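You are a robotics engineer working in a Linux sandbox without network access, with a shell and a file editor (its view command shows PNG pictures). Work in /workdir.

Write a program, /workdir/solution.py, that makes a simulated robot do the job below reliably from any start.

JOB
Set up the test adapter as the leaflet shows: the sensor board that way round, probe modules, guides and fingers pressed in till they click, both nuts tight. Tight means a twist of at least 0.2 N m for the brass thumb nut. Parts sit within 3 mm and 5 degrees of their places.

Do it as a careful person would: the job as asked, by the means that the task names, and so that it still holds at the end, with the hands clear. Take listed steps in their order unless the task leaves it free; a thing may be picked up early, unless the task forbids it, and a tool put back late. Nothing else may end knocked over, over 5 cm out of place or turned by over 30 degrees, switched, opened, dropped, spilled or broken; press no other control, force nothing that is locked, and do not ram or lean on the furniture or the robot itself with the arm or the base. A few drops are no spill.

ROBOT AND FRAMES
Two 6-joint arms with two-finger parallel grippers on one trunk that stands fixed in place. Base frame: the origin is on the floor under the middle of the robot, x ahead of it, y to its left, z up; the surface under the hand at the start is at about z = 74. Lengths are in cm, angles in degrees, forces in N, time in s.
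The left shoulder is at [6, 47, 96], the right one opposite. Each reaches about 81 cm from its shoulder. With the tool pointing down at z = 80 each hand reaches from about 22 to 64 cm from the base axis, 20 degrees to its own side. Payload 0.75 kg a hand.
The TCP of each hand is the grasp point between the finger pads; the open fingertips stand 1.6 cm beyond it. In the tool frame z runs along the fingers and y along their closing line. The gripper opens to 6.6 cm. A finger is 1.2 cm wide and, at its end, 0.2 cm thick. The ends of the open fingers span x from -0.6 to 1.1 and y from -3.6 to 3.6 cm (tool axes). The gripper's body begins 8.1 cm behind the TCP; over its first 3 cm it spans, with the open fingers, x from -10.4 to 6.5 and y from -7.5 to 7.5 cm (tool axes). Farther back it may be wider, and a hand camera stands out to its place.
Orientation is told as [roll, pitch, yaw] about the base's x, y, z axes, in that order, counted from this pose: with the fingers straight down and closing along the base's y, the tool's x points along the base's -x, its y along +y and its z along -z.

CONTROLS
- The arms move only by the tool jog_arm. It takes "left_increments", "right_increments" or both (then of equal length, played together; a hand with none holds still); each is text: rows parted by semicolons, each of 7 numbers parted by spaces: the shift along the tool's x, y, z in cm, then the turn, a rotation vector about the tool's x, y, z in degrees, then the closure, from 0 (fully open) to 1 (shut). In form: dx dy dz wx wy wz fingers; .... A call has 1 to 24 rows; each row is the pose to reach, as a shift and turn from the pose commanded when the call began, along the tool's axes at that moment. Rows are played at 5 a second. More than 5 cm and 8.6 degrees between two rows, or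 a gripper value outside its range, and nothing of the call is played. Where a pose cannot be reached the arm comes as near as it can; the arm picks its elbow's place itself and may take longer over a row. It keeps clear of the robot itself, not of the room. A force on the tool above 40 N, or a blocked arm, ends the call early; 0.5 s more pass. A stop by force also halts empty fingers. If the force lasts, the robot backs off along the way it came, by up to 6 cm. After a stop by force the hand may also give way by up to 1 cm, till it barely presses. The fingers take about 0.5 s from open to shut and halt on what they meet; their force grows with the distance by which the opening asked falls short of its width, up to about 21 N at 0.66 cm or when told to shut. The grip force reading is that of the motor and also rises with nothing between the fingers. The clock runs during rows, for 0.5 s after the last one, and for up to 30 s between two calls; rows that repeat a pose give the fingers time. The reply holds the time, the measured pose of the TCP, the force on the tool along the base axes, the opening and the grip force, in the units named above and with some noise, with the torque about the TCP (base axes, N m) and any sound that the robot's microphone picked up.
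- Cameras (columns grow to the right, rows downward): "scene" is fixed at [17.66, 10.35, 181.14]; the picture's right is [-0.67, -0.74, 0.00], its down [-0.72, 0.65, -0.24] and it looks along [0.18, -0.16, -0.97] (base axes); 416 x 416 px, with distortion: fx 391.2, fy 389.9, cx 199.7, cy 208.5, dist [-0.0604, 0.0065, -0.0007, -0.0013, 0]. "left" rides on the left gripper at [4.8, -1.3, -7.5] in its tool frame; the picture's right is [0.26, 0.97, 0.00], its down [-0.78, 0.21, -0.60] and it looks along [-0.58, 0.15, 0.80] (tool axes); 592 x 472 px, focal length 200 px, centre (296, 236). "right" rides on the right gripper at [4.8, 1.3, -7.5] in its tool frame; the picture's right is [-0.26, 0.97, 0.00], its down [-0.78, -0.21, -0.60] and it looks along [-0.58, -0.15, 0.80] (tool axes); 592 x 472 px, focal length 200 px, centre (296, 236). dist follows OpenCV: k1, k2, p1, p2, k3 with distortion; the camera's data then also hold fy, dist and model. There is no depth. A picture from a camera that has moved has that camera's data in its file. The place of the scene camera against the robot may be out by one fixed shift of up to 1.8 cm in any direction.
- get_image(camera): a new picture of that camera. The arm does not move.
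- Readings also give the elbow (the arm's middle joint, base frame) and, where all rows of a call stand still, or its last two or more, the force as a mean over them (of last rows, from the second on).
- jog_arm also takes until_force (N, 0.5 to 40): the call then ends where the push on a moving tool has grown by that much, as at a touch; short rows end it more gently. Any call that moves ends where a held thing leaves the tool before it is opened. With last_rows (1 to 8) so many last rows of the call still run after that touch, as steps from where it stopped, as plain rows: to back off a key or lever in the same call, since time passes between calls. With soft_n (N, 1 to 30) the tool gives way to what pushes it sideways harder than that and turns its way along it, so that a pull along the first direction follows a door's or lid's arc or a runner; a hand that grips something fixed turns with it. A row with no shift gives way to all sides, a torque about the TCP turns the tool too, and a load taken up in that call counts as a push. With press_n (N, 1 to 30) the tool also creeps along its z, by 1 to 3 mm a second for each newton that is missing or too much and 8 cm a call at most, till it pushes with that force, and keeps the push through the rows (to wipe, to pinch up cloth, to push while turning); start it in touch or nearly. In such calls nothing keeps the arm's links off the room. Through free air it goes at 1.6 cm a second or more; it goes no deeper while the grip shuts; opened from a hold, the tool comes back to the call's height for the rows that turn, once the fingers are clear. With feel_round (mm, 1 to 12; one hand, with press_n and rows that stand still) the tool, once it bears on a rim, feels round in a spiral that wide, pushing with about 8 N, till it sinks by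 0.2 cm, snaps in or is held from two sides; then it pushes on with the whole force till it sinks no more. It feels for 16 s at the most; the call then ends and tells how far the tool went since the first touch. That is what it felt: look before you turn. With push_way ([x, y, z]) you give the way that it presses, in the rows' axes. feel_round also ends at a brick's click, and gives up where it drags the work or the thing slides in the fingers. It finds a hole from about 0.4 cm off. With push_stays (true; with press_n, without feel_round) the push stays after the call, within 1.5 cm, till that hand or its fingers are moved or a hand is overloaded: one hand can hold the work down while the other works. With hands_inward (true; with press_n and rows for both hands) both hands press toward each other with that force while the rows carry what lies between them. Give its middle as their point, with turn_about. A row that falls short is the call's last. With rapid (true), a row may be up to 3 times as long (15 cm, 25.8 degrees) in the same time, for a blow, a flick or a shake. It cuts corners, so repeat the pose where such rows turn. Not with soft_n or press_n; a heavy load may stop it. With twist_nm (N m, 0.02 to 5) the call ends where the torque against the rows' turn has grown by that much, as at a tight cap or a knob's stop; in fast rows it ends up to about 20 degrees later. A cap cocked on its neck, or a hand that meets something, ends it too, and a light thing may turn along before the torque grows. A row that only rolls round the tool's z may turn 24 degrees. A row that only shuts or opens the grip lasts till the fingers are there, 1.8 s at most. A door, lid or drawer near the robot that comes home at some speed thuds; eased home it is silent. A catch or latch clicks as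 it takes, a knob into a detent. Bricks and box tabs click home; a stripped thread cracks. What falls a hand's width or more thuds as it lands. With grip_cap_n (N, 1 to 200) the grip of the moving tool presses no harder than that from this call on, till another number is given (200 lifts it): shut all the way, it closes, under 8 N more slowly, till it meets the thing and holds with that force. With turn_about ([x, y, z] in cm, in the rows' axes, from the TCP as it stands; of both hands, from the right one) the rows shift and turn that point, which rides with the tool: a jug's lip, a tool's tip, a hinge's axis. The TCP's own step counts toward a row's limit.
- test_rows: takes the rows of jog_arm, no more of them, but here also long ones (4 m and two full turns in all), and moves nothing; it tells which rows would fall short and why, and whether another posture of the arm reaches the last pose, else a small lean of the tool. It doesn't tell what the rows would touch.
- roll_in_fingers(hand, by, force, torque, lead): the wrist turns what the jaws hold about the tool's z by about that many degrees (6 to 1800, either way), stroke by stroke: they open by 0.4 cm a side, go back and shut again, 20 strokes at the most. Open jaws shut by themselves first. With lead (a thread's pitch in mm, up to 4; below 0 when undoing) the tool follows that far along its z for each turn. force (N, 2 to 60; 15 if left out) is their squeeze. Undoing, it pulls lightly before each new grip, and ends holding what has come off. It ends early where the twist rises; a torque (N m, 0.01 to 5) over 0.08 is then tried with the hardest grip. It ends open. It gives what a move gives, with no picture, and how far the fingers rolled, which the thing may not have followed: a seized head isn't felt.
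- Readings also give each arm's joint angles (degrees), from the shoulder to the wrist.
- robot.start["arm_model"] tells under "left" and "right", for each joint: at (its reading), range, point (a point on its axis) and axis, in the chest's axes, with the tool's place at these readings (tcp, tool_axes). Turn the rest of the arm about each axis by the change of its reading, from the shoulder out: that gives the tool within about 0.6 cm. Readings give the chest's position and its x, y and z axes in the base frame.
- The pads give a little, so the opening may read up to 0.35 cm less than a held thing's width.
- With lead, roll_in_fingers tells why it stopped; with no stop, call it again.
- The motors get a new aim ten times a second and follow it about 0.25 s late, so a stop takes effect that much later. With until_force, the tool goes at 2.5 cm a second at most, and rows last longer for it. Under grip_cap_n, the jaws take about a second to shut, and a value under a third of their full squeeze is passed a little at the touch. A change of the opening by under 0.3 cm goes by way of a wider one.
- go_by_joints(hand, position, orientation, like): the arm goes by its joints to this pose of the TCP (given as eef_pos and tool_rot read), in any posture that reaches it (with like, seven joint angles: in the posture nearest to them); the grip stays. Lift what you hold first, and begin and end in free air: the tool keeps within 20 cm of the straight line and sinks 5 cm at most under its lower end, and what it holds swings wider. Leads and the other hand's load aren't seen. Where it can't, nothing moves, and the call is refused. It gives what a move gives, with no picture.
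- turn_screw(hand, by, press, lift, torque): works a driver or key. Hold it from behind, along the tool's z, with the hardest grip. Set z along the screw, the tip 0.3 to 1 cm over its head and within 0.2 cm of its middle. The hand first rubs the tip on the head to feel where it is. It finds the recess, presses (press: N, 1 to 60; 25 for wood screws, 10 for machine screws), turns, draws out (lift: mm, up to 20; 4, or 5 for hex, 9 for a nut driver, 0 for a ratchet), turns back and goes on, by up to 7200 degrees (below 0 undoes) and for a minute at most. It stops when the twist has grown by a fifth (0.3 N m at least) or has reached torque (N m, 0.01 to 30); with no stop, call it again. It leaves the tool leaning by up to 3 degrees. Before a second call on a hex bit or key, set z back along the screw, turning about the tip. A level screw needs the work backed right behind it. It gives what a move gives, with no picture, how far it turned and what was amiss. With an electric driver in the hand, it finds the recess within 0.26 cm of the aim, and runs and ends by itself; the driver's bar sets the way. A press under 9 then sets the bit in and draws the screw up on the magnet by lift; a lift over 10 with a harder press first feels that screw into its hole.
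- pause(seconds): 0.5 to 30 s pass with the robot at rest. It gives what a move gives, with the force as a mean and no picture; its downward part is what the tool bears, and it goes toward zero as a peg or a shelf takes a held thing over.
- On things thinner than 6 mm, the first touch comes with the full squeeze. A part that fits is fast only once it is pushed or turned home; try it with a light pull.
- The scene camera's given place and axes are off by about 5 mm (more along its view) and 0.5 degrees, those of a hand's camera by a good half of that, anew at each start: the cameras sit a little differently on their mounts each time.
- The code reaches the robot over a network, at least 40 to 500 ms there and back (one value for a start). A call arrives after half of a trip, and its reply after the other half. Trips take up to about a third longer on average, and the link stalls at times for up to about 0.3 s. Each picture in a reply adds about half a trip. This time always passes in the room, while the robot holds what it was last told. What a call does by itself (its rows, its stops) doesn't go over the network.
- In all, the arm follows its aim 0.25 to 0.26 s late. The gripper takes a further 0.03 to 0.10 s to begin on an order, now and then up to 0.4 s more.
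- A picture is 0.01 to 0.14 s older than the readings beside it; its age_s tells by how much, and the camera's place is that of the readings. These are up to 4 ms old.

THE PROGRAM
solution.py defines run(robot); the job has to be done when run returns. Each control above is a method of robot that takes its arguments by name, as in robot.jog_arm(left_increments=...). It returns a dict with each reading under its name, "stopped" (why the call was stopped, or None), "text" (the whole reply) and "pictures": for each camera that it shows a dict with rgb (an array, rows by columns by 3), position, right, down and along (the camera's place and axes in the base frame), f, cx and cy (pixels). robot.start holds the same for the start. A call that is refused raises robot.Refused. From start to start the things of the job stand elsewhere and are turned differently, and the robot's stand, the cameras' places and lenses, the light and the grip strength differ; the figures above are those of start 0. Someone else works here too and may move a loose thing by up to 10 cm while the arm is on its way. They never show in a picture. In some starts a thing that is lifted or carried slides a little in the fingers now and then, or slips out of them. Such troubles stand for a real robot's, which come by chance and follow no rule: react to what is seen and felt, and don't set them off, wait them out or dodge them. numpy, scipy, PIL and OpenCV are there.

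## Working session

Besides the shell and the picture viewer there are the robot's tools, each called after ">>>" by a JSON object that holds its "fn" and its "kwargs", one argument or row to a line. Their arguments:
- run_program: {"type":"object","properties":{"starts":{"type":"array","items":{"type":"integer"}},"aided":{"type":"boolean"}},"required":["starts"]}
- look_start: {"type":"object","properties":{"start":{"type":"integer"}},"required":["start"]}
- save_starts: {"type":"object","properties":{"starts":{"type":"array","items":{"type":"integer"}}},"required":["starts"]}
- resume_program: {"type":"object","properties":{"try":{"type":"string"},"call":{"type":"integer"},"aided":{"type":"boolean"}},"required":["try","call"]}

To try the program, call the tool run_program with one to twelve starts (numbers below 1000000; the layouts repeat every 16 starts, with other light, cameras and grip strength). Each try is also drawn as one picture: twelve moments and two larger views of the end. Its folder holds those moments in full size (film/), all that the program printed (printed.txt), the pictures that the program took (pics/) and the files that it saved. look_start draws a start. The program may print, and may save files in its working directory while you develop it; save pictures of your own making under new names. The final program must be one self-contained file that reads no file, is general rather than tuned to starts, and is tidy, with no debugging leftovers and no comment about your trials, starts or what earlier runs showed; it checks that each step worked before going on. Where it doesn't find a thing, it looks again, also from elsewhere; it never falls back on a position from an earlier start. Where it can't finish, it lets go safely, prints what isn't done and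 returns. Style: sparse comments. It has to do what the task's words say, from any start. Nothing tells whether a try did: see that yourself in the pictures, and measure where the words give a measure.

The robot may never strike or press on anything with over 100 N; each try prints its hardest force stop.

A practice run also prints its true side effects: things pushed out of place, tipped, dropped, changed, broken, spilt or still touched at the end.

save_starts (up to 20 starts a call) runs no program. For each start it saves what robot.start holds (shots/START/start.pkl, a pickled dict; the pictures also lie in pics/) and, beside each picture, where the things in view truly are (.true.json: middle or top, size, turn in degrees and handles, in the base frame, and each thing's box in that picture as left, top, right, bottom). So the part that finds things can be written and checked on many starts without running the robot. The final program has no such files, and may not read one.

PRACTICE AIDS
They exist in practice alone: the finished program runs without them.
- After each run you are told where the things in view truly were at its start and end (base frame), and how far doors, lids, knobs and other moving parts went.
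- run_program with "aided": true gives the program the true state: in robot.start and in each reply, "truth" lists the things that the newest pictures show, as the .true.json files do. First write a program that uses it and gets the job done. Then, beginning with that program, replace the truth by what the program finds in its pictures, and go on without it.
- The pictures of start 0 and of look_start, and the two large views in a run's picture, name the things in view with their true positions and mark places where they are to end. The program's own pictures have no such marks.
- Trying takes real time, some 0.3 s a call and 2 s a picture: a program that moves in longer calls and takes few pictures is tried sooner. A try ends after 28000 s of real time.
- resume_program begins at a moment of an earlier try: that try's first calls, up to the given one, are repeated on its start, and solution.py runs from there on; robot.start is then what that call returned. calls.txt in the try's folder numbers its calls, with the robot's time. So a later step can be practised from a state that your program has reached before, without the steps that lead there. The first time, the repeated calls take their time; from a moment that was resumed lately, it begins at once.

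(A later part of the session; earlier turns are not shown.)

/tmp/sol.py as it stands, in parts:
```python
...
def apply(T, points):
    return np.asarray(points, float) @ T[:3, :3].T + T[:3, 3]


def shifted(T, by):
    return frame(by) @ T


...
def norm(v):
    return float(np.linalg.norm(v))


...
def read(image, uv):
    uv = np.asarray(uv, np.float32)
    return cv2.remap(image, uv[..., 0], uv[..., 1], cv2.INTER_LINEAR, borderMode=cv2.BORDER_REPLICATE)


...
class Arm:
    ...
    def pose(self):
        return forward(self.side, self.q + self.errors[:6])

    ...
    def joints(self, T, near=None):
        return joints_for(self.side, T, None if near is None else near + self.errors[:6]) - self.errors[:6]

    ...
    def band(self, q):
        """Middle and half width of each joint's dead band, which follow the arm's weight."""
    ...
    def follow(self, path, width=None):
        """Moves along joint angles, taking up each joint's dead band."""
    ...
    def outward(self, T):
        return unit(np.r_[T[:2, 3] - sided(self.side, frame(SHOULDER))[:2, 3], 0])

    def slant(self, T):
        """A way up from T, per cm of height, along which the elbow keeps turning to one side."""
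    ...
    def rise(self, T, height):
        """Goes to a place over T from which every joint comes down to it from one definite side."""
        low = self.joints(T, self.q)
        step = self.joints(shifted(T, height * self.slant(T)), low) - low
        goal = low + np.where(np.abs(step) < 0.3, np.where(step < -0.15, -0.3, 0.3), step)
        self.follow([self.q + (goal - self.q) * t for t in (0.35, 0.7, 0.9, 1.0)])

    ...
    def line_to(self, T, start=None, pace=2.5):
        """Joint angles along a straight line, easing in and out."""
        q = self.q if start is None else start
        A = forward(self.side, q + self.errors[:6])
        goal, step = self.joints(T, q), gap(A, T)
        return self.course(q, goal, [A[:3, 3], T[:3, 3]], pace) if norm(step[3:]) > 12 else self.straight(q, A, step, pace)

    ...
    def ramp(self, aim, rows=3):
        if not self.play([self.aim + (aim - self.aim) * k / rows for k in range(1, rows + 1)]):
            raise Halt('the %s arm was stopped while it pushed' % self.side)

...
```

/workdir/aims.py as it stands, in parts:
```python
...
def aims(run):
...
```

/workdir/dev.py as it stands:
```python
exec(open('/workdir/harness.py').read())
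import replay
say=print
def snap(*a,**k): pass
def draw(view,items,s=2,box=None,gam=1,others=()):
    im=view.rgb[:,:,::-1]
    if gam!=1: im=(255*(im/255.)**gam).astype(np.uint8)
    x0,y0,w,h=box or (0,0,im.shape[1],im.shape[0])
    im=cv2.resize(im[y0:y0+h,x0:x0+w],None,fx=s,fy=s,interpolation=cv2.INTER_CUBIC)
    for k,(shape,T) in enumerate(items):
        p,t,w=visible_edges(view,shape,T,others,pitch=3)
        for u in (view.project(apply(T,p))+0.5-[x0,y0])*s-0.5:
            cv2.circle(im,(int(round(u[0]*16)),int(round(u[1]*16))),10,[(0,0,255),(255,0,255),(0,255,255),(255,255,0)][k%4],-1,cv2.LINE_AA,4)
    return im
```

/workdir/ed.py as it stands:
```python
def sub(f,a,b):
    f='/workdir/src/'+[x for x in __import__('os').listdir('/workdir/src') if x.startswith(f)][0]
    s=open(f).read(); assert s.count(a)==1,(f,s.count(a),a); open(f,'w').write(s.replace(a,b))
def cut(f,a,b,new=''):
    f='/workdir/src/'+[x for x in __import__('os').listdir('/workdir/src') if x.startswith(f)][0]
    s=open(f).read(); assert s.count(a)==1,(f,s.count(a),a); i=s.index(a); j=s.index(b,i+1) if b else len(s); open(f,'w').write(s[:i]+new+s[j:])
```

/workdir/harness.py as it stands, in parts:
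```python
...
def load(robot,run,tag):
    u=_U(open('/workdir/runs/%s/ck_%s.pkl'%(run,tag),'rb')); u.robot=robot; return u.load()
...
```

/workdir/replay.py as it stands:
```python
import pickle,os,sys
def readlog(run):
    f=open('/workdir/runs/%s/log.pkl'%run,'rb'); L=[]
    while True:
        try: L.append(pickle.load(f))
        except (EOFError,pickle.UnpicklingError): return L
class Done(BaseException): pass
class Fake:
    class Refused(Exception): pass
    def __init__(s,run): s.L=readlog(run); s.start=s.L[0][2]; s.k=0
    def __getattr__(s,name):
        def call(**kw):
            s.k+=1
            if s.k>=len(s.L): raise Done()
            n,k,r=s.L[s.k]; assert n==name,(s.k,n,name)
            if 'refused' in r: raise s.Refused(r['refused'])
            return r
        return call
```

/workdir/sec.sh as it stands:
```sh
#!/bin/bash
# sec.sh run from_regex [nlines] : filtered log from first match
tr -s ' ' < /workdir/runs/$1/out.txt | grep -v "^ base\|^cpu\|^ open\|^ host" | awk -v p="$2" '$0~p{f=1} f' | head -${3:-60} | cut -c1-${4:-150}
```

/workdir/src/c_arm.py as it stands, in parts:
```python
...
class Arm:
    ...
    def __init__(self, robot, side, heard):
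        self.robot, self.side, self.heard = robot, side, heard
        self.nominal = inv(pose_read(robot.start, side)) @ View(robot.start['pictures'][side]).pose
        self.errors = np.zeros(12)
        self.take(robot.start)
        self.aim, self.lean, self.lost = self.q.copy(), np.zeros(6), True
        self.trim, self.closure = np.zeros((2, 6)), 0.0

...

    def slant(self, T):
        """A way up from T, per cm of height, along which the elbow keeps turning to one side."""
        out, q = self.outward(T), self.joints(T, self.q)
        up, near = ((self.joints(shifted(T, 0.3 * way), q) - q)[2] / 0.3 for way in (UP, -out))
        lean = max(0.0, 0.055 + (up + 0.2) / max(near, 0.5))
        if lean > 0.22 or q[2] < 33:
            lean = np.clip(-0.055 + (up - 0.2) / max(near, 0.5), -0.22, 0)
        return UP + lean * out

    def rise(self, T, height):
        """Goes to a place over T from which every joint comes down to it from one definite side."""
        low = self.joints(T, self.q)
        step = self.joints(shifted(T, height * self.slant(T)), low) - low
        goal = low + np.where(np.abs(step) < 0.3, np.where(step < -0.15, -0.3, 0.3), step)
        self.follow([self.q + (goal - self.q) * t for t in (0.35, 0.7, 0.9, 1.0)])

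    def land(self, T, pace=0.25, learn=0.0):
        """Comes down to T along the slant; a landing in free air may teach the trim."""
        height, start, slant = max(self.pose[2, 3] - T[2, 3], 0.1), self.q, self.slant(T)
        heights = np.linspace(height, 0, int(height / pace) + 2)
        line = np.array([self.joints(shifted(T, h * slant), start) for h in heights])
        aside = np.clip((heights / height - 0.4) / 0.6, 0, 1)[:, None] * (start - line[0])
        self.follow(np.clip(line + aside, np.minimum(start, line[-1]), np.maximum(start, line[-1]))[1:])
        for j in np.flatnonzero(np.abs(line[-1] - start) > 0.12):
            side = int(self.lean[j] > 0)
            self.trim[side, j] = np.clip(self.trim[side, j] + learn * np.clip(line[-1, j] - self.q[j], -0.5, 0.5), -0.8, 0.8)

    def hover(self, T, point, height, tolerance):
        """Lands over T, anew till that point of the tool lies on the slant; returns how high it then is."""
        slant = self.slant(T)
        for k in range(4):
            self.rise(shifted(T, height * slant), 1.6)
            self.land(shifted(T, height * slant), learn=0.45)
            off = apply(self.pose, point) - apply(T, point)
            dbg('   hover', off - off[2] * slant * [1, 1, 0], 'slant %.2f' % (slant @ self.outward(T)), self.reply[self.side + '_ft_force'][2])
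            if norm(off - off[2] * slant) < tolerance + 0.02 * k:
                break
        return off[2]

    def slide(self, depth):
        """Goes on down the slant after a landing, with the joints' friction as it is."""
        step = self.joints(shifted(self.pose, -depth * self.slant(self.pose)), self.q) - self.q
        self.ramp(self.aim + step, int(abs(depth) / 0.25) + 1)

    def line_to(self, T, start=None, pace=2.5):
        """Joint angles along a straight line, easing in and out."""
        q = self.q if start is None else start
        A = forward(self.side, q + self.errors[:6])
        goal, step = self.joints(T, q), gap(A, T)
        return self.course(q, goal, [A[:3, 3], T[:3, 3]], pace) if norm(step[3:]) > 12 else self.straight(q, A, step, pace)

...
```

```bash
cd /workdir; ./sec.sh 036_start1 "=====" 36 190; echo; ./sec.sh 036_start5 "=====" 22 190; grep -n "cand short\|found" runs/036_start4/out.txt | tr -s ' ' | head -40
```

```text
===== red probe module [0. 4.75 0. ] attempt 0 call 44
plan red probe module direct 4.44 ('right', 64, 47)
 staged 4.30 right 64 47 [0. 4.75 0. ] 0
go left [ 24. 56. 100.] floor 81.0 least 1.00 wanted 0.90 22
go right [ 49.12 -27.51 82.74] floor 81.0 least 1.00 wanted 0.90 19
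sight red probe module share 0.76 n 112 tint 1.00 [-0.44 -0.38 -0. -0.1 -0.02 4.94] #15
go right [ 47.92 -27.38 82.72] floor 0.0 least 1.00 wanted 0.90 6
sight red probe module share 0.80 n 126 tint 1.00 [-0.11 0.07 -0.02 0.04 0.15 -0.06] #16
 hover [ 0.05 -0.15 1.79] slant -0.04 2.7
grip 1.58 of 1.70 [-0.32 -0.23 0. ] [-0.31 -0.25 0.02 0.16 0.01 -0.14]
 << 55 jog_arm stopped in row 6 (right hand): the held thing left the tool; the commanded pose is now the measured one stopped in row 6 (right hand): the held thing left the tool; the comman
HALT the right arm was stopped on its way
===== red probe module [0. 4.75 0. ] attempt 1 call 55
go right [ 46.16 -29.67 87.98] floor 81.0 least 1.00 wanted 0.90 17
 cand red probe module 0 [ 54.75 -26.77 74.67] score 0.98 share 0.86 n 15
 cand red probe module 1 [ 54.99 -27.34 74.75] score 0.98 share 0.83 n 21
 cand red probe module 3 [ 54.45 -26.86 76.5 ] score 0.98 share 0.54 n 13
 cand red probe module 2 [ 54.5 -27.09 75.3 ] score 0.94 share 0.54 n 13
 cand red probe module 2 [ 53.73 -27.31 75.3 ] score 0.82 share 0.53 n 13
 cand red probe module 3 [ 55.82 -27.07 76.5 ] score 0.74 share 0.32 n 7
 cand red probe module 0 [ 56.17 -26.98 74.67] score 0.74 share 0.64 n 10
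#17
plan red probe module direct 4.51 ('right', 64, 39)
 staged 4.30 right 64 39 [0. 4.75 0. ] 0
go right [ 54.63 -27.05 82.25] floor 81.0 least 1.00 wanted 0.90 19
sight red probe module share 0.63 n 25 tint 0.94 [ 0.18 -0.09 -0. 0. -0. -5.17] #18
 hover [-0.01 -0.01 1.78] slant 0.18 2.5
grip 0.04 of 1.70 [0.09 0.11 0.06] [ 0.11 -0.04 -0.03 -0.22 0.15 -0.16]
HALT the grip on the red probe module went wrong
===== red probe module [0. 4.75 0. ] attempt 2 call 69
go right [ 52.62 -29.36 87.98] floor 81.0 least 1.00 wanted 0.90 18
 cand red probe module 0 [ 55.18 -26.74 74.67] score 0.99 share 0.55 n 9
 cand red probe module 1 [ 54.93 -27.32 74.75] score 0.98 share 0.84 n 24
 cand red probe module 3 [ 54.53 -26.66 76.5 ] score 0.98 share 0.47 n 16
 cand red probe module 2 [ 54.71 -27.35 75.3 ] score 0.97 share 0.58 n 15
 cand red probe module 3 [ 55.49 -26.92 76.5 ] score 0.96 share 0.52 n 16

===== red probe module [0. 4.75 0. ] attempt 0 call 53
plan red probe module direct 4.21 ('right', 64, 47)
go right [ 43.26 -21.62 82.74] floor 81.0 least 1.00 wanted 0.90 18
sight red probe module share 0.86 n 127 tint 1.00 [ 0.08 -0.08 0.01 -0.01 0. -1.32] #15
 hover [-0.04 0.08 1.76] slant -0.03 3.9
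grip 1.57 of 1.70 [-0.29 -0.14 0.09] [-0.31 -0.17 0.05 -0.08 -0.32 -0.02]
 << 61 jog_arm stopped in row 6 (right hand): the held thing left the tool; the commanded pose is now the measured one stopped in row 6 (right hand): the held thing left the tool; the comman
HALT the right arm was stopped on its way
===== red probe module [0. 4.75 0. ] attempt 1 call 61
go right [ 42.17 -24.19 87.99] floor 81.0 least 1.00 wanted 0.90 17
 cand red probe module 0 [ 47.8 -16.06 74.67] score 0.98 share 0.75 n 13
 cand red probe module 1 [ 47.61 -16.27 74.75] score 0.98 share 0.84 n 23
 cand red probe module 3 [ 47.61 -16.27 76.5 ] score 0.98 share 0.59 n 14
 cand red probe module 2 [ 47.39 -16.37 75.3 ] score 0.97 share 0.52 n 15
 cand red probe module 1 [ 49.05 -16.7 74.75] score 0.72 share 0.81 n 22
 cand red probe module 0 [ 51.44 -28.82 74.67] score 0.55 share 0.09 n 1
 cand red probe module 0 [ 42.94 -15.33 74.67] score 0.55 share 0.00 n 0
#16
plan red probe module direct inf
HALT no grip leads the red probe module to its seat
===== red probe module [0. 4.75 0. ] attempt 2 call 67
plan red probe module direct inf
5:found base [60.64 -4.56 76.2 ] 0.0
20:found leaflet [70.6 -8.82 74. ] 0.0
22:found tray [ 40.6 -28.2 74. ] -33.6
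25:found finger stand [ 65.08 -30.66 74. ] -10.5
28:found carrier [49.72 26.28 75.2 ] -5.1
30:found sensor board [58.18 24.6 75.2 ] -6.0
32:found bar [66.28 23.88 75.2 ] -7.8
34:found nut [ 57.55 -29.84 74. ] 0.0
36:found nut [ 62.52 -48.81 74. ] 0.0
43:found tall sleeve [ 43.39 -13.84 73.99] 0.0
49: cand short sleeve 0 [50.15 -8.64 74. ] score 0.99 share 0.96 n 23
51:found short sleeve [50.13 -8.65 74. ] -0.0
58:found tall sleeve [45.7 5.03 74. ] 0.0
59: cand short sleeve 0 [61.93 20.38 74. ] score 0.88 share 0.28 n 6
68: cand short sleeve 0 [54.34 21.41 74. ] score 0.91 share 0.43 n 10
69: cand short sleeve 0 [55.69 30.36 74. ] score 0.90 share 0.33 n 8
70: cand short sleeve 0 [50.84 30.88 74. ] score 0.89 share 0.29 n 7
71: cand short sleeve 0 [61.69 20.49 74. ] score 0.88 share 0.42 n 7
72: cand short sleeve 0 [62.81 29.38 74. ] score 0.87 share 0.39 n 9
75: cand short sleeve 0 [54.11 21.45 74. ] score 0.89 share 0.39 n 12
76: cand short sleeve 0 [53.15 22.12 74. ] score 0.81 share 0.37 n 7
77: cand short sleeve 0 [55.02 21.98 74. ] score 0.71 share 0.40 n 13
78: cand short sleeve 0 [52.66 21.21 74. ] score 0.59 share 0.42 n 7
89: cand short sleeve 0 [62.6 29.35 74. ] score 0.88 share 0.44 n 10
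90: cand short sleeve 0 [64.25 29.23 74. ] score 0.87 share 0.36 n 9
91: cand short sleeve 0 [61.34 20.46 74. ] score 0.80 share 0.38 n 9
94: cand short sleeve 0 [63.06 29.34 74. ] score 0.90 share 0.42 n 12
95: cand short sleeve 0 [61.84 29.42 74. ] score 0.69 share 0.41 n 11
99: cand short sleeve 0 [ 40.8 -52.72 74. ] score 0.71 share 0.03 n 0
100: cand short sleeve 0 [ 39.66 -54.19 74. ] score 0.67 share 0.04 n 1
101: cand short sleeve 0 [ 39.14 -55.21 74. ] score 0.65 share 0.03 n 0
103:STOPPED not found: short sleeve
```

```bash
cd /workdir && cat > e4.py <<'E'
from ed import *
cut('c_', "    def rise(self, T, height):", "    def line_to(", '''    def rise(self, T, height):
        """Goes to a place over T from which every joint comes down to it from one definite side."""
        low = self.joints(T, self.q)
        step = self.joints(shifted(T, height * self.slope), low) - low
        goal = low + np.where(np.abs(step) < 0.3, np.where(step < -0.15, -0.3, 0.3), step)
        self.follow([self.q + (goal - self.q) * t for t in (0.35, 0.7, 0.9, 1.0)])

    def land(self, T):
        """Comes down the slope to T in free air; what each joint then lacks teaches the trim."""
        height, start = max(self.pose[2, 3] - T[2, 3], 0.1), self.q
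        heights = np.linspace(height, 0, int(height / 0.25) + 2)
        line = np.array([self.joints(shifted(T, h * self.slope), start) for h in heights])
        aside = np.clip((heights / height - 0.4) / 0.6, 0, 1)[:, None] * (start - line[0])
        self.follow(np.clip(line + aside, np.minimum(start, line[-1]), np.maximum(start, line[-1]))[1:])
        for j in np.flatnonzero(np.abs(line[-1] - start) > 0.12):
            side = int(self.lean[j] > 0)
            self.trim[side, j] = np.clip(self.trim[side, j] + 0.45 * np.clip(line[-1, j] - self.q[j], -0.5, 0.5), -0.8, 0.8)

    def hover(self, T, point, height, tolerance):
        """Lands over T, anew till that point of the tool lies on the slope down to it; returns how high it then is."""
        self.slope = self.slope_at(shifted(T, (height / 2 + 0.5) * UP))
        for k in range(4):
            self.rise(shifted(T, height * self.slope), 1.6)
            self.land(shifted(T, height * self.slope))
            off = apply(self.pose, point) - apply(T, point)
            dbg('   hover', off - off[2] * self.slope * [1, 1, 0], 'slant %.2f' % (self.slope @ self.outward(T)), self.reply[self.side + '_ft_force'][2])
            if norm(off - off[2] * self.slope) < tolerance + 0.02 * k:
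                break
        return off[2]

    def slide(self, depth):
        """Goes on down the slope after a landing, with the joints' friction as it is."""
        step = self.joints(shifted(self.pose, -depth * self.slope), self.q) - self.q
        self.ramp(self.aim + step, int(abs(depth) / 0.25) + 1)

''')
sub('c_', "    def slant(self, T):", "    def slope_at(self, T):")
sub('c_', "self.trim, self.closure = np.zeros((2, 6)), 0.0", "self.trim, self.closure, self.slope = np.zeros((2, 6)), 0.0, UP")
E
python3 e4.py; ./sec.sh 036_start3 "=====" 420 150 | grep -v "^go\|^ cand\|^plan\|^sight" | head -150
```

```text
===== red probe module [0. 4.75 0. ] attempt 0 call 32
 staged 4.30 right 64 43 [0. 4.75 0. ] -0
 hover [-0.12 -0.16 1.65] slant 0.14 2.4
 hover [-0.02 -0.01 1.75] slant 0.14 2.1
grip 1.51 of 1.70 [0.16 0.08 0.09] [ 0.11 0.09 -0.04 0.04 -0.36 -0.43]
 held 0.69 0.71 n 37 [-0.18 0. 0.11 -1.59 -1.11 -1.76] 1.51 #8
 held 0.76 0.76 n 41 [-0.17 -0.02 0.11 -1.17 -2.11 -1.38] 1.51 #9
 hover [-0.13 -0.1 0.11] slant 0.09 2.7
 hover [-0.05 -0.04 0.69] slant 0.09 3.2
land (0, 0) [-0.01 -0.02 -0.12] 3.7 [0.06 0.2 0.09]
 push 4 0 [-0.03 -0.01 -0.22] 9.0
 held 0.66 0.72 n 27 [-0.18 -0.01 0.11 -1.28 -3.27 -1.48] 1.5 #10
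 seen [-0.02 0.09 -0.17] lean 1.3
 bear 4 0 -0.04 [-3.4, -2.1, 7.5]
 bear 7 0 -0.05 [5.0, 3.4, 11.0]
 bear 10 0 -0.07 [10.8, 8.0, 13.3]
 bear 13 0 -0.30 [-6.4, -3.9, 16.4]
 << 61 jog_arm None heard: snap
 bear 13 5 -0.53 [8.6, 4.1, 14.4]
examine ['0.72', '0.72', '0.58', '0.60', '0.48', '0.40', '0.35', '0.61'] 12 tint 1.00 [ 0. 0. -0.02 0.23 -0.73 0.84] ['snap'] #11
CHECKPOINT s0 call 65 t 136.5
===== blue probe module [0. 2.85 0. ] attempt 0 call 65
 hover [0.12 0.02 1.9 ] slant 0.00 3.8
grip 0.51 of 0.60 [0.4 0.22 0.24] [ 0.46 0.09 0.17 0.51 -0.77 -0.05]
 held 0.73 0.73 n 37 [ 0.35 -0.01 -0.25 0.02 -0.29 -0.02] 0.48 #13
 held 0.75 0.81 n 38 [ 0.36 -0.02 -0.24 0.05 -1.26 -0.05] 0.48 #14
 hover [-0.01 -0.01 0.4 ] slant 0.12 3.2
land (0, 0) [-0.05 -0. -0.04] 5.5 [-0.21 0.2 0.24]
 push 4 0 [-0.04 -0.03 -0.12] 6.9
 push 5 -3 [-0.06 -0.12 -0.15] 7.6
 push 5 3 [ 0. -0.05 -0.15] 6.0
 push 7 0 [ 0.01 -0.1 -0.17] 8.7
 held 0.81 0.82 n 33 [ 0.33 0.02 -0.23 0.03 -3.24 0.07] 0.48 #15
 seen [ 0.14 -0.03 -0.17] lean 1.7
 hover [-0.1 0.05 0.03] slant 0.11 3.6
 hover [-0.01 -0.01 0.58] slant 0.11 -4.5
land (0, 0) [0.18 0.15 0.71] -2.6 [ 0.35 -0.48 0.08]
 push 4 0 [-0.21 -0.1 -0.03] 3.7
 push 5 -3 [-0.23 -0.13 -0.04] 6.7
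 push 5 3 [-0.19 -0. -0.07] 7.0
 push 7 0 [-0.09 -0.03 -0.12] 8.4
 held 0.80 0.81 n 34 [ 0.32 0.02 -0.25 0.04 -3.25 0.07] 0.48 #16
 seen [-0.07 -0.04 -0.08] lean 0.6
 hover [0.09 0.04 0.62] slant 0.11 1.7
 hover [0.06 0.32 1.22] slant 0.11 2.8
 hover [0.13 0.11 0.89] slant 0.11 3.2
 hover [-0.04 0.07 0.69] slant 0.11 2.6
land (-0.12, 0) [-0.07 -0.03 -0.06] 4.5 [-0.12 -0.15 0.29]
 push 4 0 [-0.03 -0.04 -0.1 ] 6.9
 push 5 -3 [-0.1 -0.15 -0.11] 10.3
 push 5 3 [ 0.09 -0.03 -0.2 ] 7.1
 push 7 0 [ 0.1 -0.16 -0.21] 10.0
 held 0.60 0.71 n 30 [ 0.23 0.02 0. -0.02 3.93 0.08] 0.48 #17
 seen [-0.03 -0.1 -0.27] lean 7.2
 hover [0.03 0.45 1.77] slant 0.16 6.4
 hover [ 0.2 -0.15 0.45] slant 0.16 2.3
 hover [-0.01 0.03 0.33] slant 0.16 2.4
land (0.12, 0) [ 0.07 0.03 -0.05] 1.7 [ 0.03 -0.03 -0.32]
 push 4 0 [ 0.06 0.02 -0.15] 7.7
 push 5 -3 [ 0.08 -0.07 -0.17] 8.3
 push 5 3 [ 0.12 -0. -0.19] 9.3
 push 7 0 [ 0.16 -0.05 -0.21] 13.4
 held 0.79 0.79 n 34 [ 0.22 -0.01 -0.03 -0.01 6.81 -0.02] 0.48 #18
 seen [-0.03 -0.05 -0.17] lean 3.0
 hover [-0.06 -0.03 0.63] slant 0.17 2.3
 hover [-0.18 -0.12 0.21] slant 0.17 4.0
 hover [ 0.06 -0.01 0.72] slant 0.17 2.2
land (0, 0.12) [ 0.05 0.09 -0.1 ] 2.9 [ 0.11 -0.14 0.14]
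 push 4 0 [ 0.24 -0.04 -0.24] 9.0
 held 0.78 0.80 n 33 [ 0.22 -0.01 -0.02 0. 7.72 -0.02] 0.48 #19
 seen [ 0.19 -0.01 -0.24] lean 0.9
 bear 4 0 -0.04 [-1.3, -2.0, 10.0]
 bear 7 0 -0.21 [6.7, 9.8, 9.2]
 << 132 jog_arm None heard: snap
 bear 10 0 -0.51 [0.0, -2.7, 12.6]
examine ['0.98', '0.98', '0.81', '0.35', '0.44', '0.28', '0.79', '0.67'] 21 tint 1.00 [ 0. -0.03 0.01 2.52 -0.24 -0.51] ['snap'] #20
CHECKPOINT s1 call 136 t 243.9
===== yellow probe module [0. 0.95 0. ] attempt 0 call 136
 hover [-0. -0.02 1.81] slant 0.18 3.3
grip 0.51 of 0.60 [ 0.02 -0.05 -0.07] [ 0.04 -0. -0.1 0.31 0.34 0.25]
 held 0.85 0.85 n 35 [-0.12 -0. -0.06 0.04 -0.82 -0.01] 0.51 #22
 held 0.90 0.89 n 37 [-0.12 0. -0.05 0.04 -0.88 0.01] 0.51 #23
 hover [ 0.2 -0.2 0.52] slant 0.07 2.4
 hover [ 0.15 -0.06 0.57] slant 0.07 2.4
 hover [-0.04 -0.1 0.7 ] slant 0.07 2.3
 hover [-0.04 -0.02 0.47] slant 0.07 3.0
land (0, 0) [ 0.04 -0.01 0.1 ] 3.1 [0.13 0.22 0.02]
 push 4 0 [-0.05 -0.03 -0.12] 7.3
 push 5 -3 [-0.07 -0.08 -0.12] 9.0
 push 5 3 [ 0.04 -0.03 -0.24] 8.9
 held 0.76 0.80 n 26 [-0.13 0.01 -0.05 0.01 -0.89 0.05] 0.51 #24
 seen [ 0.03 -0.03 -0.25] lean 0.7
 bear 4 0 -0.12 [5.8, 6.6, 8.6]
 bear 7 0 -0.12 [-5.2, -5.7, 11.3]
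 << 163 jog_arm None heard: snap
 bear 10 0 -0.31 [5.4, 5.7, 12.1]
examine ['0.94', '0.90', '0.52', '0.47', '0.37', '0.35', '0.60', '0.64'] 18 tint 1.00 [ 0.01 -0.03 -0. 1.09 -0.25 -0.97] ['snap'] #25
CHECKPOINT s2 call 167 t 293.2
===== yellow probe module [ 0. -0.95 0. ] attempt 0 call 167
 hover [0.01 0.07 1.82] slant 0.16 2.1
grip 0.49 of 0.60 [0.19 0.09 0.02] [ 0.21 0.05 0.01 0.25 -0.32 0.08]
 held 0.87 0.88 n 38 [ 0.15 0. -0.06 0.04 -0.37 0.01] 0.49 #27
 held 0.88 0.89 n 39 [ 0.14 0. -0.06 0.04 -0.19 0.01] 0.49 #28
 hover [-0.16 -0.13 0.38] slant 0.06 2.3
 hover [-0.15 -0.04 0.39] slant 0.06 3.2
 hover [0.19 0.06 1.35] slant 0.06 -1.4
 hover [-0.09 -0.25 0.17] slant 0.06 2.4
land (0, 0) [-0.08 -0.25 -0.02] 3.3 [-0.55 0.3 -0.25]
 push 4 0 [-0.04 -0.14 -0.1 ] 7.6
 push 5 -3 [-0.06 -0.15 -0.15] 9.5
 push 5 3 [-0.01 -0.09 -0.2 ] 7.9
 push 7 0 [ 0.01 -0.09 -0.24] 8.6
 held 0.81 0.84 n 30 [ 0.16 0.01 -0.04 0. -3.08 0.03] 0.5 #29
 seen [ 0.17 -0.05 -0.26] lean 2.7
 bear 4 0 -0.10 [7.4, 8.5, 9.2]
 bear 7 0 -0.15 [1.5, 2.8, 10.0]
 bear 10 0 -0.19 [-0.5, -2.2, 13.1]
 << 196 jog_arm None heard: snap
 bear 13 0 -0.45 [-2.4, -3.8, 14.9]
examine ['0.88', '0.88', '0.62', '0.46', '0.43', '0.40', '0.64', '0.64'] 18 tint 1.00 [-0. -0.03 -0.02 1.3 -0.44 -1.33] ['snap'] #30
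CHECKPOINT s3 call 200 t 345.5
===== red probe module [ 0. -2.85 0. ] attempt 0 call 200
 hover [0.2 0.1 1.93] slant 0.12 3.6
 hover [ 0.03 -0.05 1.9 ] slant 0.12 3.2
grip 0.46 of 0.60 [ 0.09 0. -0.02] [ 0.01 -0.04 -0.09 0.38 0.06 0.13]
 held 0.74 0.76 n 27 [-0.05 -0.01 -0.07 0.01 0.07 -0. ] 0.46 #32
 held 0.85 0.86 n 31 [-0.06 0.01 -0.07 0.02 0.5 0.02] 0.46 #33
 hover [ 0.05 -0.13 0.26] slant 0.04 2.4
 hover [-0.14 -0.12 0.21] slant 0.04 1.9
 hover [0.16 0.06 0.82] slant 0.04 3.0
 hover [-0.07 0.01 0.63] slant 0.04 1.7
land (0, 0) [ 0.01 0. -0.02] 4.9 [ 0.13 -0.3 0.12]
 push 4 0 [-0.01 -0.01 -0.25] 8.1
 held 0.85 0.89 n 27 [-0.02 0. -0.06 0.01 -2.78 0.01] 0.46 #34
 seen [ 0.11 -0.02 -0.28] lean 3.7
 bear 4 0 -0.03 [12.6, 10.6, 8.2]
 bear 7 0 -0.04 [9.1, 9.1, 10.3]
 bear 10 0 -0.12 [-4.5, -5.5, 12.9]
 << 228 jog_arm None heard: snap
 bear 13 0 -0.37 [-1.6, -3.7, 13.4]
examine ['0.91', '0.81', '0.65', '0.42', '0.55', '0.43', '0.63', '0.64'] 18 tint 0.65 [ 0. -0.06 -0. 1.56 -0.4 -0.59] ['snap'] #35
CHECKPOINT s4 call 232 t 398.4
===== blue probe module [ 0. -4.75 0. ] attempt 0 call 232
 hover [ 0.11 -0.08 1.99] slant 0.10 2.4
grip 0.49 of 0.60 [ 0.32 -0.1 0.06] [ 0.25 -0.06 -0.02 0.19 -0.32 -0. ]
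 held 0.79 0.81 n 31 [ 0.25 -0.01 -0.11 0.02 -0.28 -0.01] 0.49 #37
 held 0.87 0.90 n 34 [ 0.23 0. -0.1 0.04 -0.42 0.01] 0.49 #38
 hover [ 0.04 -0.11 0.6 ] slant 0.02 3.2
 hover [-0.02 -0.01 0.51] slant 0.02 2.8
land (0, 0) [-0.07 -0.03 -0.06] 4.1 [-0.36 0.34 -0.19]
```

```bash
cd /workdir && cat aims.py t27.py; python3 aims.py 036_start3; python3 t27.py 036_start3 74 112
```

```text
exec(open('dev.py').read())
def aims(run):
    L=replay.readlog(run); out=[]; cmd={}; 
    class A: pass
    for n,(name,kw,r) in enumerate(L):
        for side in('left','right'):
            if side+'_eef_pos' not in r: continue
            a=A(); a.side=side; Arm.fuse(a,np.delete(r[side+'_joint angles'],2).astype(float),pose_read(r,side)); q=a.q
            if name=='go_by_joints' and kw['hand']==side:
                cmd[side]=frame(kw['position'],Rotation.from_euler('xyz',kw['orientation'],degrees=True).as_matrix()@DOWN)
                out.append((n,side,'gbj',q,joints_for(side,cmd[side],q)[None],r))
            elif name=='jog_arm' and side+'_increments' in kw and side in cmd:
                R=np.array([[float(v) for v in x.split()] for x in kw[side+'_increments'].split(';')])
                Q=[];near=q
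                for row in R[::-1]:
                    near=joints_for(side,nudge(cmd[side],row[:6]),near); Q.append(near)
                cmd[side]=nudge(cmd[side],R[-1,:6])
                out.append((n,side,'stop' if r['stopped'] else 'jog',q,np.array(Q[::-1]),{k:v for k,v in r.items() if k!='pictures'}))
                if r['stopped'] or 'out of reach' in r['text']: del cmd[side]
    return out
if __name__=='__main__':
    for run in sys.argv[1:]:
        pickle.dump(aims(run),open('runs/%s/aims.pkl'%run,'wb'))
exec(open('dev.py').read())
class A: pass
D=pickle.load(open('runs/%s/aims.pkl'%sys.argv[1],'rb'))
last={}
for n,side,k,q,Q,r in D:
    a=A(); a.side=side; mid,half=Arm.band(a,q)
    if int(sys.argv[2])<=n<int(sys.argv[3]): print(n,side[0],len(Q),'q',q.round(1),'dq',(q-last.get(side,q))[[0,1,2,4]],'aim-q-mid',(Q[-1]-q-mid)[[0,1,2,4]],r[side+'_ft_force'], 'z %.2f'%forward(side,q)[2,3],r.get('heard') or '')
    last[side]=q
print(mid,half)
75 r 23 q [ 52.2  66.   39.2 -54.3  50.4  74.7] dq [  24.78   48.17 -101.98   85.62] aim-q-mid [ 0.23  0.81 -0.09  0.05] [-9.7, -13.6, 3.5] z 82.91 
77 r 4 q [ 52.4  67.1  36.1 -52.1  51.8  71.8] dq [ 0.15  1.17 -3.1   1.44] aim-q-mid [ 0.3   0.88 -0.43  0.31] [-10.6, -14.8, 2.9] z 83.05 
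78 r 7 q [ 52.2  68.   37.7 -53.5  50.1  74.2] dq [-0.2   0.83  1.58 -1.72] aim-q-mid [-0.02  0.98 -0.11  0.04] [-3.4, -4.2, 3.2] z 81.38 
79 r 3 q [ 52.3  68.4  37.6 -53.7  50.1  74.5] dq [ 0.07  0.45 -0.06 -0.04] aim-q-mid [-0.08  0.87  0.26 -0.32] [-7.6, -8.4, 5.5] z 80.94 
80 r 2 q [ 52.2  68.4  37.8 -53.8  49.9  75. ] dq [-0.04 -0.01  0.18 -0.13] aim-q-mid [-0.02  1.55  0.37  0.41] [0.1, -1.2, 6.9] z 80.86 
81 r 2 q [ 52.2  68.5  37.7 -53.7  50.2  74.9] dq [-0.01  0.06 -0.12  0.28] aim-q-mid [-0.01  1.77  0.79  0.54] [10.1, 12.3, 7.6] z 80.83 
82 r 2 q [ 52.1  68.5  37.6 -53.5  49.9  74.7] dq [-0.08  0.02 -0.05 -0.31] aim-q-mid [ 0.07  1.49  0.45 -0.3 ] [1.3, 2.0, 6.0] z 80.82 
83 r 2 q [ 52.1  68.5  37.6 -53.4  50.   74.9] dq [-0.04  0.02 -0.05  0.13] aim-q-mid [0.11 1.9  0.89 0.39] [-2.8, -6.2, 8.7] z 80.80 
85 r 5 q [ 52.1  67.5  33.7 -48.5  53.7  68.2] dq [ 0.03 -1.   -3.9   3.64] aim-q-mid [ 0.16 -0.63 -0.56  0.1 ] [-1.8, -2.2, -3.3] z 83.38 
86 r 9 q [ 51.9  69.6  33.8 -49.2  52.4  69.7] dq [-0.23  2.12  0.14 -1.23] aim-q-mid [-0.09  0.08  1.09 -0.59] [-10.7, -11.6, 3.6] z 80.98 
87 r 5 q [ 52.   68.9  31.3 -47.5  54.6  66.9] dq [ 0.09 -0.75 -2.55  2.16] aim-q-mid [ 0.3  -1.99  1.85 -0.83] [7.9, 9.8, -5.3] z 83.10 
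88 r 8 q [ 51.9  68.7  35.  -50.1  51.9  70.8] dq [-0.1  -0.2   3.77 -2.69] aim-q-mid [-0.1  -0.91  0.09 -0.23] [-0.2, 0.3, -4.5] z 81.53 
89 r 3 q [ 51.9  68.6  35.1 -50.4  51.5  71.2] dq [-0.03 -0.05  0.03 -0.4 ] aim-q-mid [-0.06 -0.42  0.49 -0.42] [7.3, 10.2, -2.6] z 81.66 
90 r 2 q [ 51.9  68.6  36.1 -50.   51.5  71.7] dq [ 0.   -0.04  1.03  0.  ] aim-q-mid [-0.09  1.36 -0.37  0.31] [-3.8, -3.9, 3.7] z 80.92 
91 r 2 q [ 51.9  68.7  35.9 -49.8  51.7  71.2] dq [-0.    0.09 -0.23  0.2 ] aim-q-mid [-0.09  1.54  0.15  0.53] [-5.7, -7.5, 6.7] z 80.91 
92 r 2 q [ 51.8  68.9  35.5 -49.6  51.6  71.1] dq [-0.01  0.22 -0.37 -0.15] aim-q-mid [-0.07  1.08  0.14 -0.6 ] [-9.9, -12.5, 7.0] z 80.87 
93 r 2 q [ 51.8  69.1  35.3 -49.8  51.6  71.6] dq [-0.04  0.18 -0.2   0.02] aim-q-mid [-0.03  1.32  0.73  0.32] [-3.7, -7.0, 8.4] z 80.83 
95 r 5 q [ 52.1  68.   33.6 -48.4  53.8  68.8] dq [ 0.33 -1.04 -1.72  2.19] aim-q-mid [ 0.19 -1.67  0.61 -0.41] [0.9, -0.1, -5.5] z 82.79 
96 r 6 q [ 51.9  68.9  34.6 -50.   52.3  70.7] dq [-0.23  0.82  0.97 -1.52] aim-q-mid [-0.09  0.12  1.48 -0.9 ] [-1.9, -1.8, 1.7] z 81.57 
97 r 5 q [ 52.1  67.5  34.4 -48.9  53.1  69.1] dq [ 0.21 -1.38 -0.17  0.88] aim-q-mid [ 0.22 -1.12 -0.2   0.22] [7.4, 11.1, -5.1] z 83.06 
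98 r 8 q [ 52.   68.2  35.  -50.   51.8  71. ] dq [-0.11  0.69  0.58 -1.38] aim-q-mid [-0.19  0.58  1.29 -0.62] [1.8, 2.5, 2.8] z 82.17 
99 r 5 q [ 52.1  67.4  34.6 -49.1  52.8  69.3] dq [ 0.07 -0.8  -0.33  1.06] aim-q-mid [ 0.25 -1.01 -0.45  0.55] [6.9, 8.2, -5.5] z 83.10 
100 r 8 q [ 51.8  67.7  36.7 -50.8  50.7  72.1] dq [-0.24  0.31  2.05 -2.13] aim-q-mid [-0.06  1.12 -0.21  0.41] [1.0, 2.4, 3.2] z 81.83 
101 r 5 q [ 52.1  67.2  35.6 -49.3  52.8  69.4] dq [ 0.31 -0.48 -1.13  2.08] aim-q-mid [ 0.18 -0.84 -1.37  0.6 ] [0.6, 1.2, -5.3] z 82.71 
102 r 6 q [ 52.   68.   36.3 -50.4  51.3  71.3] dq [-0.18  0.78  0.69 -1.43] aim-q-mid [-0.16  1.04 -0.   -0.01] [0.1, -0.5, 2.6] z 81.64 
103 r 4 q [ 51.9  68.7  36.3 -50.9  50.9  71.8] dq [-0.02  0.72  0.02 -0.43] aim-q-mid [-0.12  0.85  0.46 -0.26] [-4.9, -5.3, 4.5] z 80.88 
104 r 2 q [ 51.9  68.7  36.5 -51.   50.7  72.3] dq [-0.05 -0.05  0.2  -0.22] aim-q-mid [-0.08  1.53  0.46  0.52] [9.0, 12.4, 6.9] z 80.84 
105 r 2 q [ 51.9  68.6  36.4 -50.6  51.   71.6] dq [-0.03 -0.03 -0.08  0.34] aim-q-mid [-0.05  1.85  0.83  0.6 ] [-1.9, -5.1, 10.3] z 80.83 
106 r 2 q [ 51.7  68.6  36.7 -50.9  50.1  72.6] dq [-0.16  0.01  0.29 -0.92] aim-q-mid [0.11 1.57 0.15 0.37] [5.5, 7.2, 7.1] z 80.73 
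107 r 2 q [ 51.7  68.7  36.5 -50.8  50.5  72.6] dq [-0.04  0.07 -0.19  0.4 ] aim-q-mid [0.15 1.93 0.74 0.79] [-2.1, -5.0, 10.0] z 80.73 
109 r 5 q [ 53.6  66.3  40.9 -61.3  49.4  81.1] dq [ 1.98 -2.44  4.4  -1.13] aim-q-mid [ 0.16 -1.55  1.03 -0.27] [8.8, 11.4, -5.7] z 82.96 
110 r 7 q [ 53.6  66.3  41.9 -63.3  48.3  83.6] dq [-0.07 -0.03  1.02 -1.1 ] aim-q-mid [-0.32  1.37  1.1  -0.23] [0.0, 1.5, 6.4] z 82.77 
111 r 5 q [ 53.6  65.7  41.1 -61.4  49.1  81.2] dq [ 0.   -0.54 -0.84  0.85] aim-q-mid [ 0.22 -0.98  0.31  0.35] [11.3, 15.7, -6.2] z 83.54 
[ 0.   -0.11 -0.42 -0.01 -0.01  0.  ] [0.13 0.18 0.4  0.15 0.19 0.14]
```

```bash
cd /workdir && python3 aims.py 035_start0 035_start1 035_start2 035_start3 && cat > t31.py <<'E'
exec(open('dev.py').read())
class A: pass
L=replay.readlog('036_start3'); print([ (j['range']) for j in L[0][2]['arm_model']['right']['joints']] if isinstance(L[0][2]['arm_model']['right'],dict) and 'joints' in L[0][2]['arm_model']['right'] else L[0][2]['arm_model']['right'])
rows=[]
for run in sys.argv[1:]:
    D=pickle.load(open('runs/%s/aims.pkl'%run,'rb')); last={}
    for n,side,k,q,Q,r in D:
        a=A(); a.side=side; mid,half=Arm.band(a,q)
        if side in last and k=='jog' and len(Q)>=5:
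            dq=q-last[side]; dA=Q[-1]-Q[len(Q)//2]
            if 0.5<dq[1]<4 and np.abs(dq).max()<8 and dA[1]>0.1 and r[side+'_ft_force'][2]<4.5:
                res=Q[-1]-q-mid-half*np.sign(dA)
                rows.append(np.r_[q,res,dA,side=='left',sys.argv.index(run)])
        last[side]=q
R=np.array(rows); print(len(R))
for lo,hi in ((0,50),(50,60),(60,64),(64,66),(66,67),(67,68),(68,69),(69,72)):
    m=(R[:,1]>lo)&(R[:,1]<=hi)&(np.abs(R[:,14])>0.15)
    if m.sum(): print('sh',lo,hi,m.sum(),'el %.0f'%R[m,2].mean(),'mean',R[m,6:12].mean(0),'sd',R[m,6:12].std(0))
for lo,hi in ((20,33),(33,36),(36,39),(39,42),(42,46),(46,52),(52,60),(60,160)):
  for sg in (1,-1):
    m=(R[:,2]>lo)&(R[:,2]<=hi)&(R[:,14]*sg>0.15)
    if m.sum()>2: print('el',lo,hi,sg,m.sum(),'sh %.0f'%R[m,1].mean(),'mean',R[m,6:12].mean(0),'sd',R[m,6:12].std(0))
E
python3 t31.py 036_start3 035_start0 035_start1 035_start2 035_start3
```

```text
{'at': [38.77, -0.02, 0.0, 84.02, -0.08, 96.88, 38.61], 'range': [[-175.0, 175.0], [-104.0, 70.0], [0.0, 0.0], [2.0, 178.0], [-175.0, 175.0], [-105.0, 126.0], [-175.0, 175.0]], 'point': [[6.0, -47.0, -4.8], [6.0, -47.0, 0.0], [6.0, -47.0, 0.0], [10.63, -43.28, 30.0], [26.14, -30.82, 32.1], [33.89, -24.6, 33.14], [33.78, -24.71, 22.67]], 'axis': [[0.0, 0.0, 1.0], [-0.6262, 0.7797, 0.0], [0.0, 0.0, 0.0], [-0.6262, 0.7797, 0.0], [0.7754, 0.6228, 0.1046], [-0.6261, 0.7798, -0.0015], [-0.0109, -0.0106, -0.9999]], 'slides': [False, False, False, False, False, False, False], 'tcp': [33.68, -24.81, 13.17], 'tool_axes': [[-0.9999, -0.0018, 0.0102], [-0.0019, 0.9999, -0.0106], [-0.0101, -0.0106, -0.9999]]}
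325
sh 0 50 56 el 102 mean [ 0.05 -0.03 -0.02 -0.14 -0.04  0.18] sd [0.14 0.16 0.29 0.6  0.25 0.6 ]
sh 50 60 72 el 44 mean [ 0.03 -0.04 -0.35 -0.02  0.11  0.07] sd [0.1  0.29 0.59 0.16 0.42 0.22]
sh 60 64 67 el 40 mean [ 0.06 -0.16 -0.18 -0.01  0.03  0.01] sd [0.11 0.31 0.56 0.24 0.4  0.28]
sh 64 66 19 el 35 mean [ 0.05 -0.23  0.05 -0.01 -0.14  0.03] sd [0.07 0.35 0.74 0.25 0.48 0.33]
sh 66 67 20 el 35 mean [ 0.04 -0.14  0.1  -0.13 -0.09  0.26] sd [0.15 0.28 0.64 0.32 0.33 0.32]
sh 67 68 11 el 35 mean [-0.    0.13 -0.45 -0.12  0.14  0.21] sd [0.16 0.57 1.21 0.18 0.66 0.17]
sh 68 69 7 el 31 mean [ 0.06 -0.05 -0.45 -0.3   0.1   0.37] sd [0.1  0.66 1.8  0.31 0.9  0.33]
sh 69 72 5 el 26 mean [ 0.03 -0.01 -0.41 -0.24  0.    0.35] sd [0.02 1.09 1.55 0.52 0.75 0.7 ]
el 20 33 -1 31 sh 65 mean [ 0.05 -0.03 -0.13  0.08  0.02 -0.01] sd [0.12 0.52 0.95 0.26 0.48 0.31]
el 33 36 1 12 sh 66 mean [ 0.08 -0.5   0.49 -0.27 -0.38  0.36] sd [0.1  0.33 0.52 0.33 0.33 0.5 ]
el 33 36 -1 31 sh 61 mean [ 0.03 -0.02 -0.45 -0.    0.19  0.01] sd [0.09 0.35 0.67 0.13 0.44 0.23]
el 36 39 1 9 sh 65 mean [ 0.02 -0.14 -0.18 -0.11 -0.03  0.25] sd [0.13 0.38 0.66 0.19 0.42 0.14]
el 36 39 -1 38 sh 61 mean [ 0.1  -0.18 -0.15 -0.04  0.02  0.07] sd [0.07 0.29 0.6  0.27 0.41 0.27]
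el 39 42 1 5 sh 62 mean [ 0.03 -0.21 -0.11 -0.05 -0.09 -0.04] sd [0.05 0.31 0.65 0.25 0.44 0.37]
el 39 42 -1 11 sh 60 mean [ 0.06 -0.08 -0.37 -0.04  0.14  0.04] sd [0.08 0.33 0.53 0.2  0.36 0.2 ]
el 42 46 1 17 sh 62 mean [-0.06 -0.18  0.03 -0.18 -0.14  0.26] sd [0.16 0.21 0.41 0.27 0.22 0.25]
el 42 46 -1 12 sh 56 mean [ 0.02 -0.   -0.42  0.02  0.24  0.07] sd [0.09 0.27 0.55 0.15 0.41 0.2 ]
el 46 52 1 11 sh 58 mean [ 0.01 -0.02 -0.29  0.05  0.05  0.01] sd [0.05 0.32 0.61 0.11 0.45 0.18]
el 46 52 -1 7 sh 58 mean [ 0.11 -0.16 -0.23 -0.08  0.02  0.01] sd [0.1  0.21 0.21 0.32 0.28 0.37]
el 52 60 1 7 sh 56 mean [ 0.02 -0.1  -0.2  -0.08  0.11  0.24] sd [0.1  0.08 0.22 0.21 0.26 0.35]
el 60 160 1 47 sh 38 mean [ 0.03 -0.02 -0.05 -0.15 -0.07  0.18] sd [0.14 0.16 0.29 0.58 0.24 0.6 ]
el 60 160 -1 16 sh 30 mean [ 0.05 -0.04  0.04 -0.12 -0.04  0.16] sd [0.14 0.12 0.19 0.49 0.2  0.45]
```

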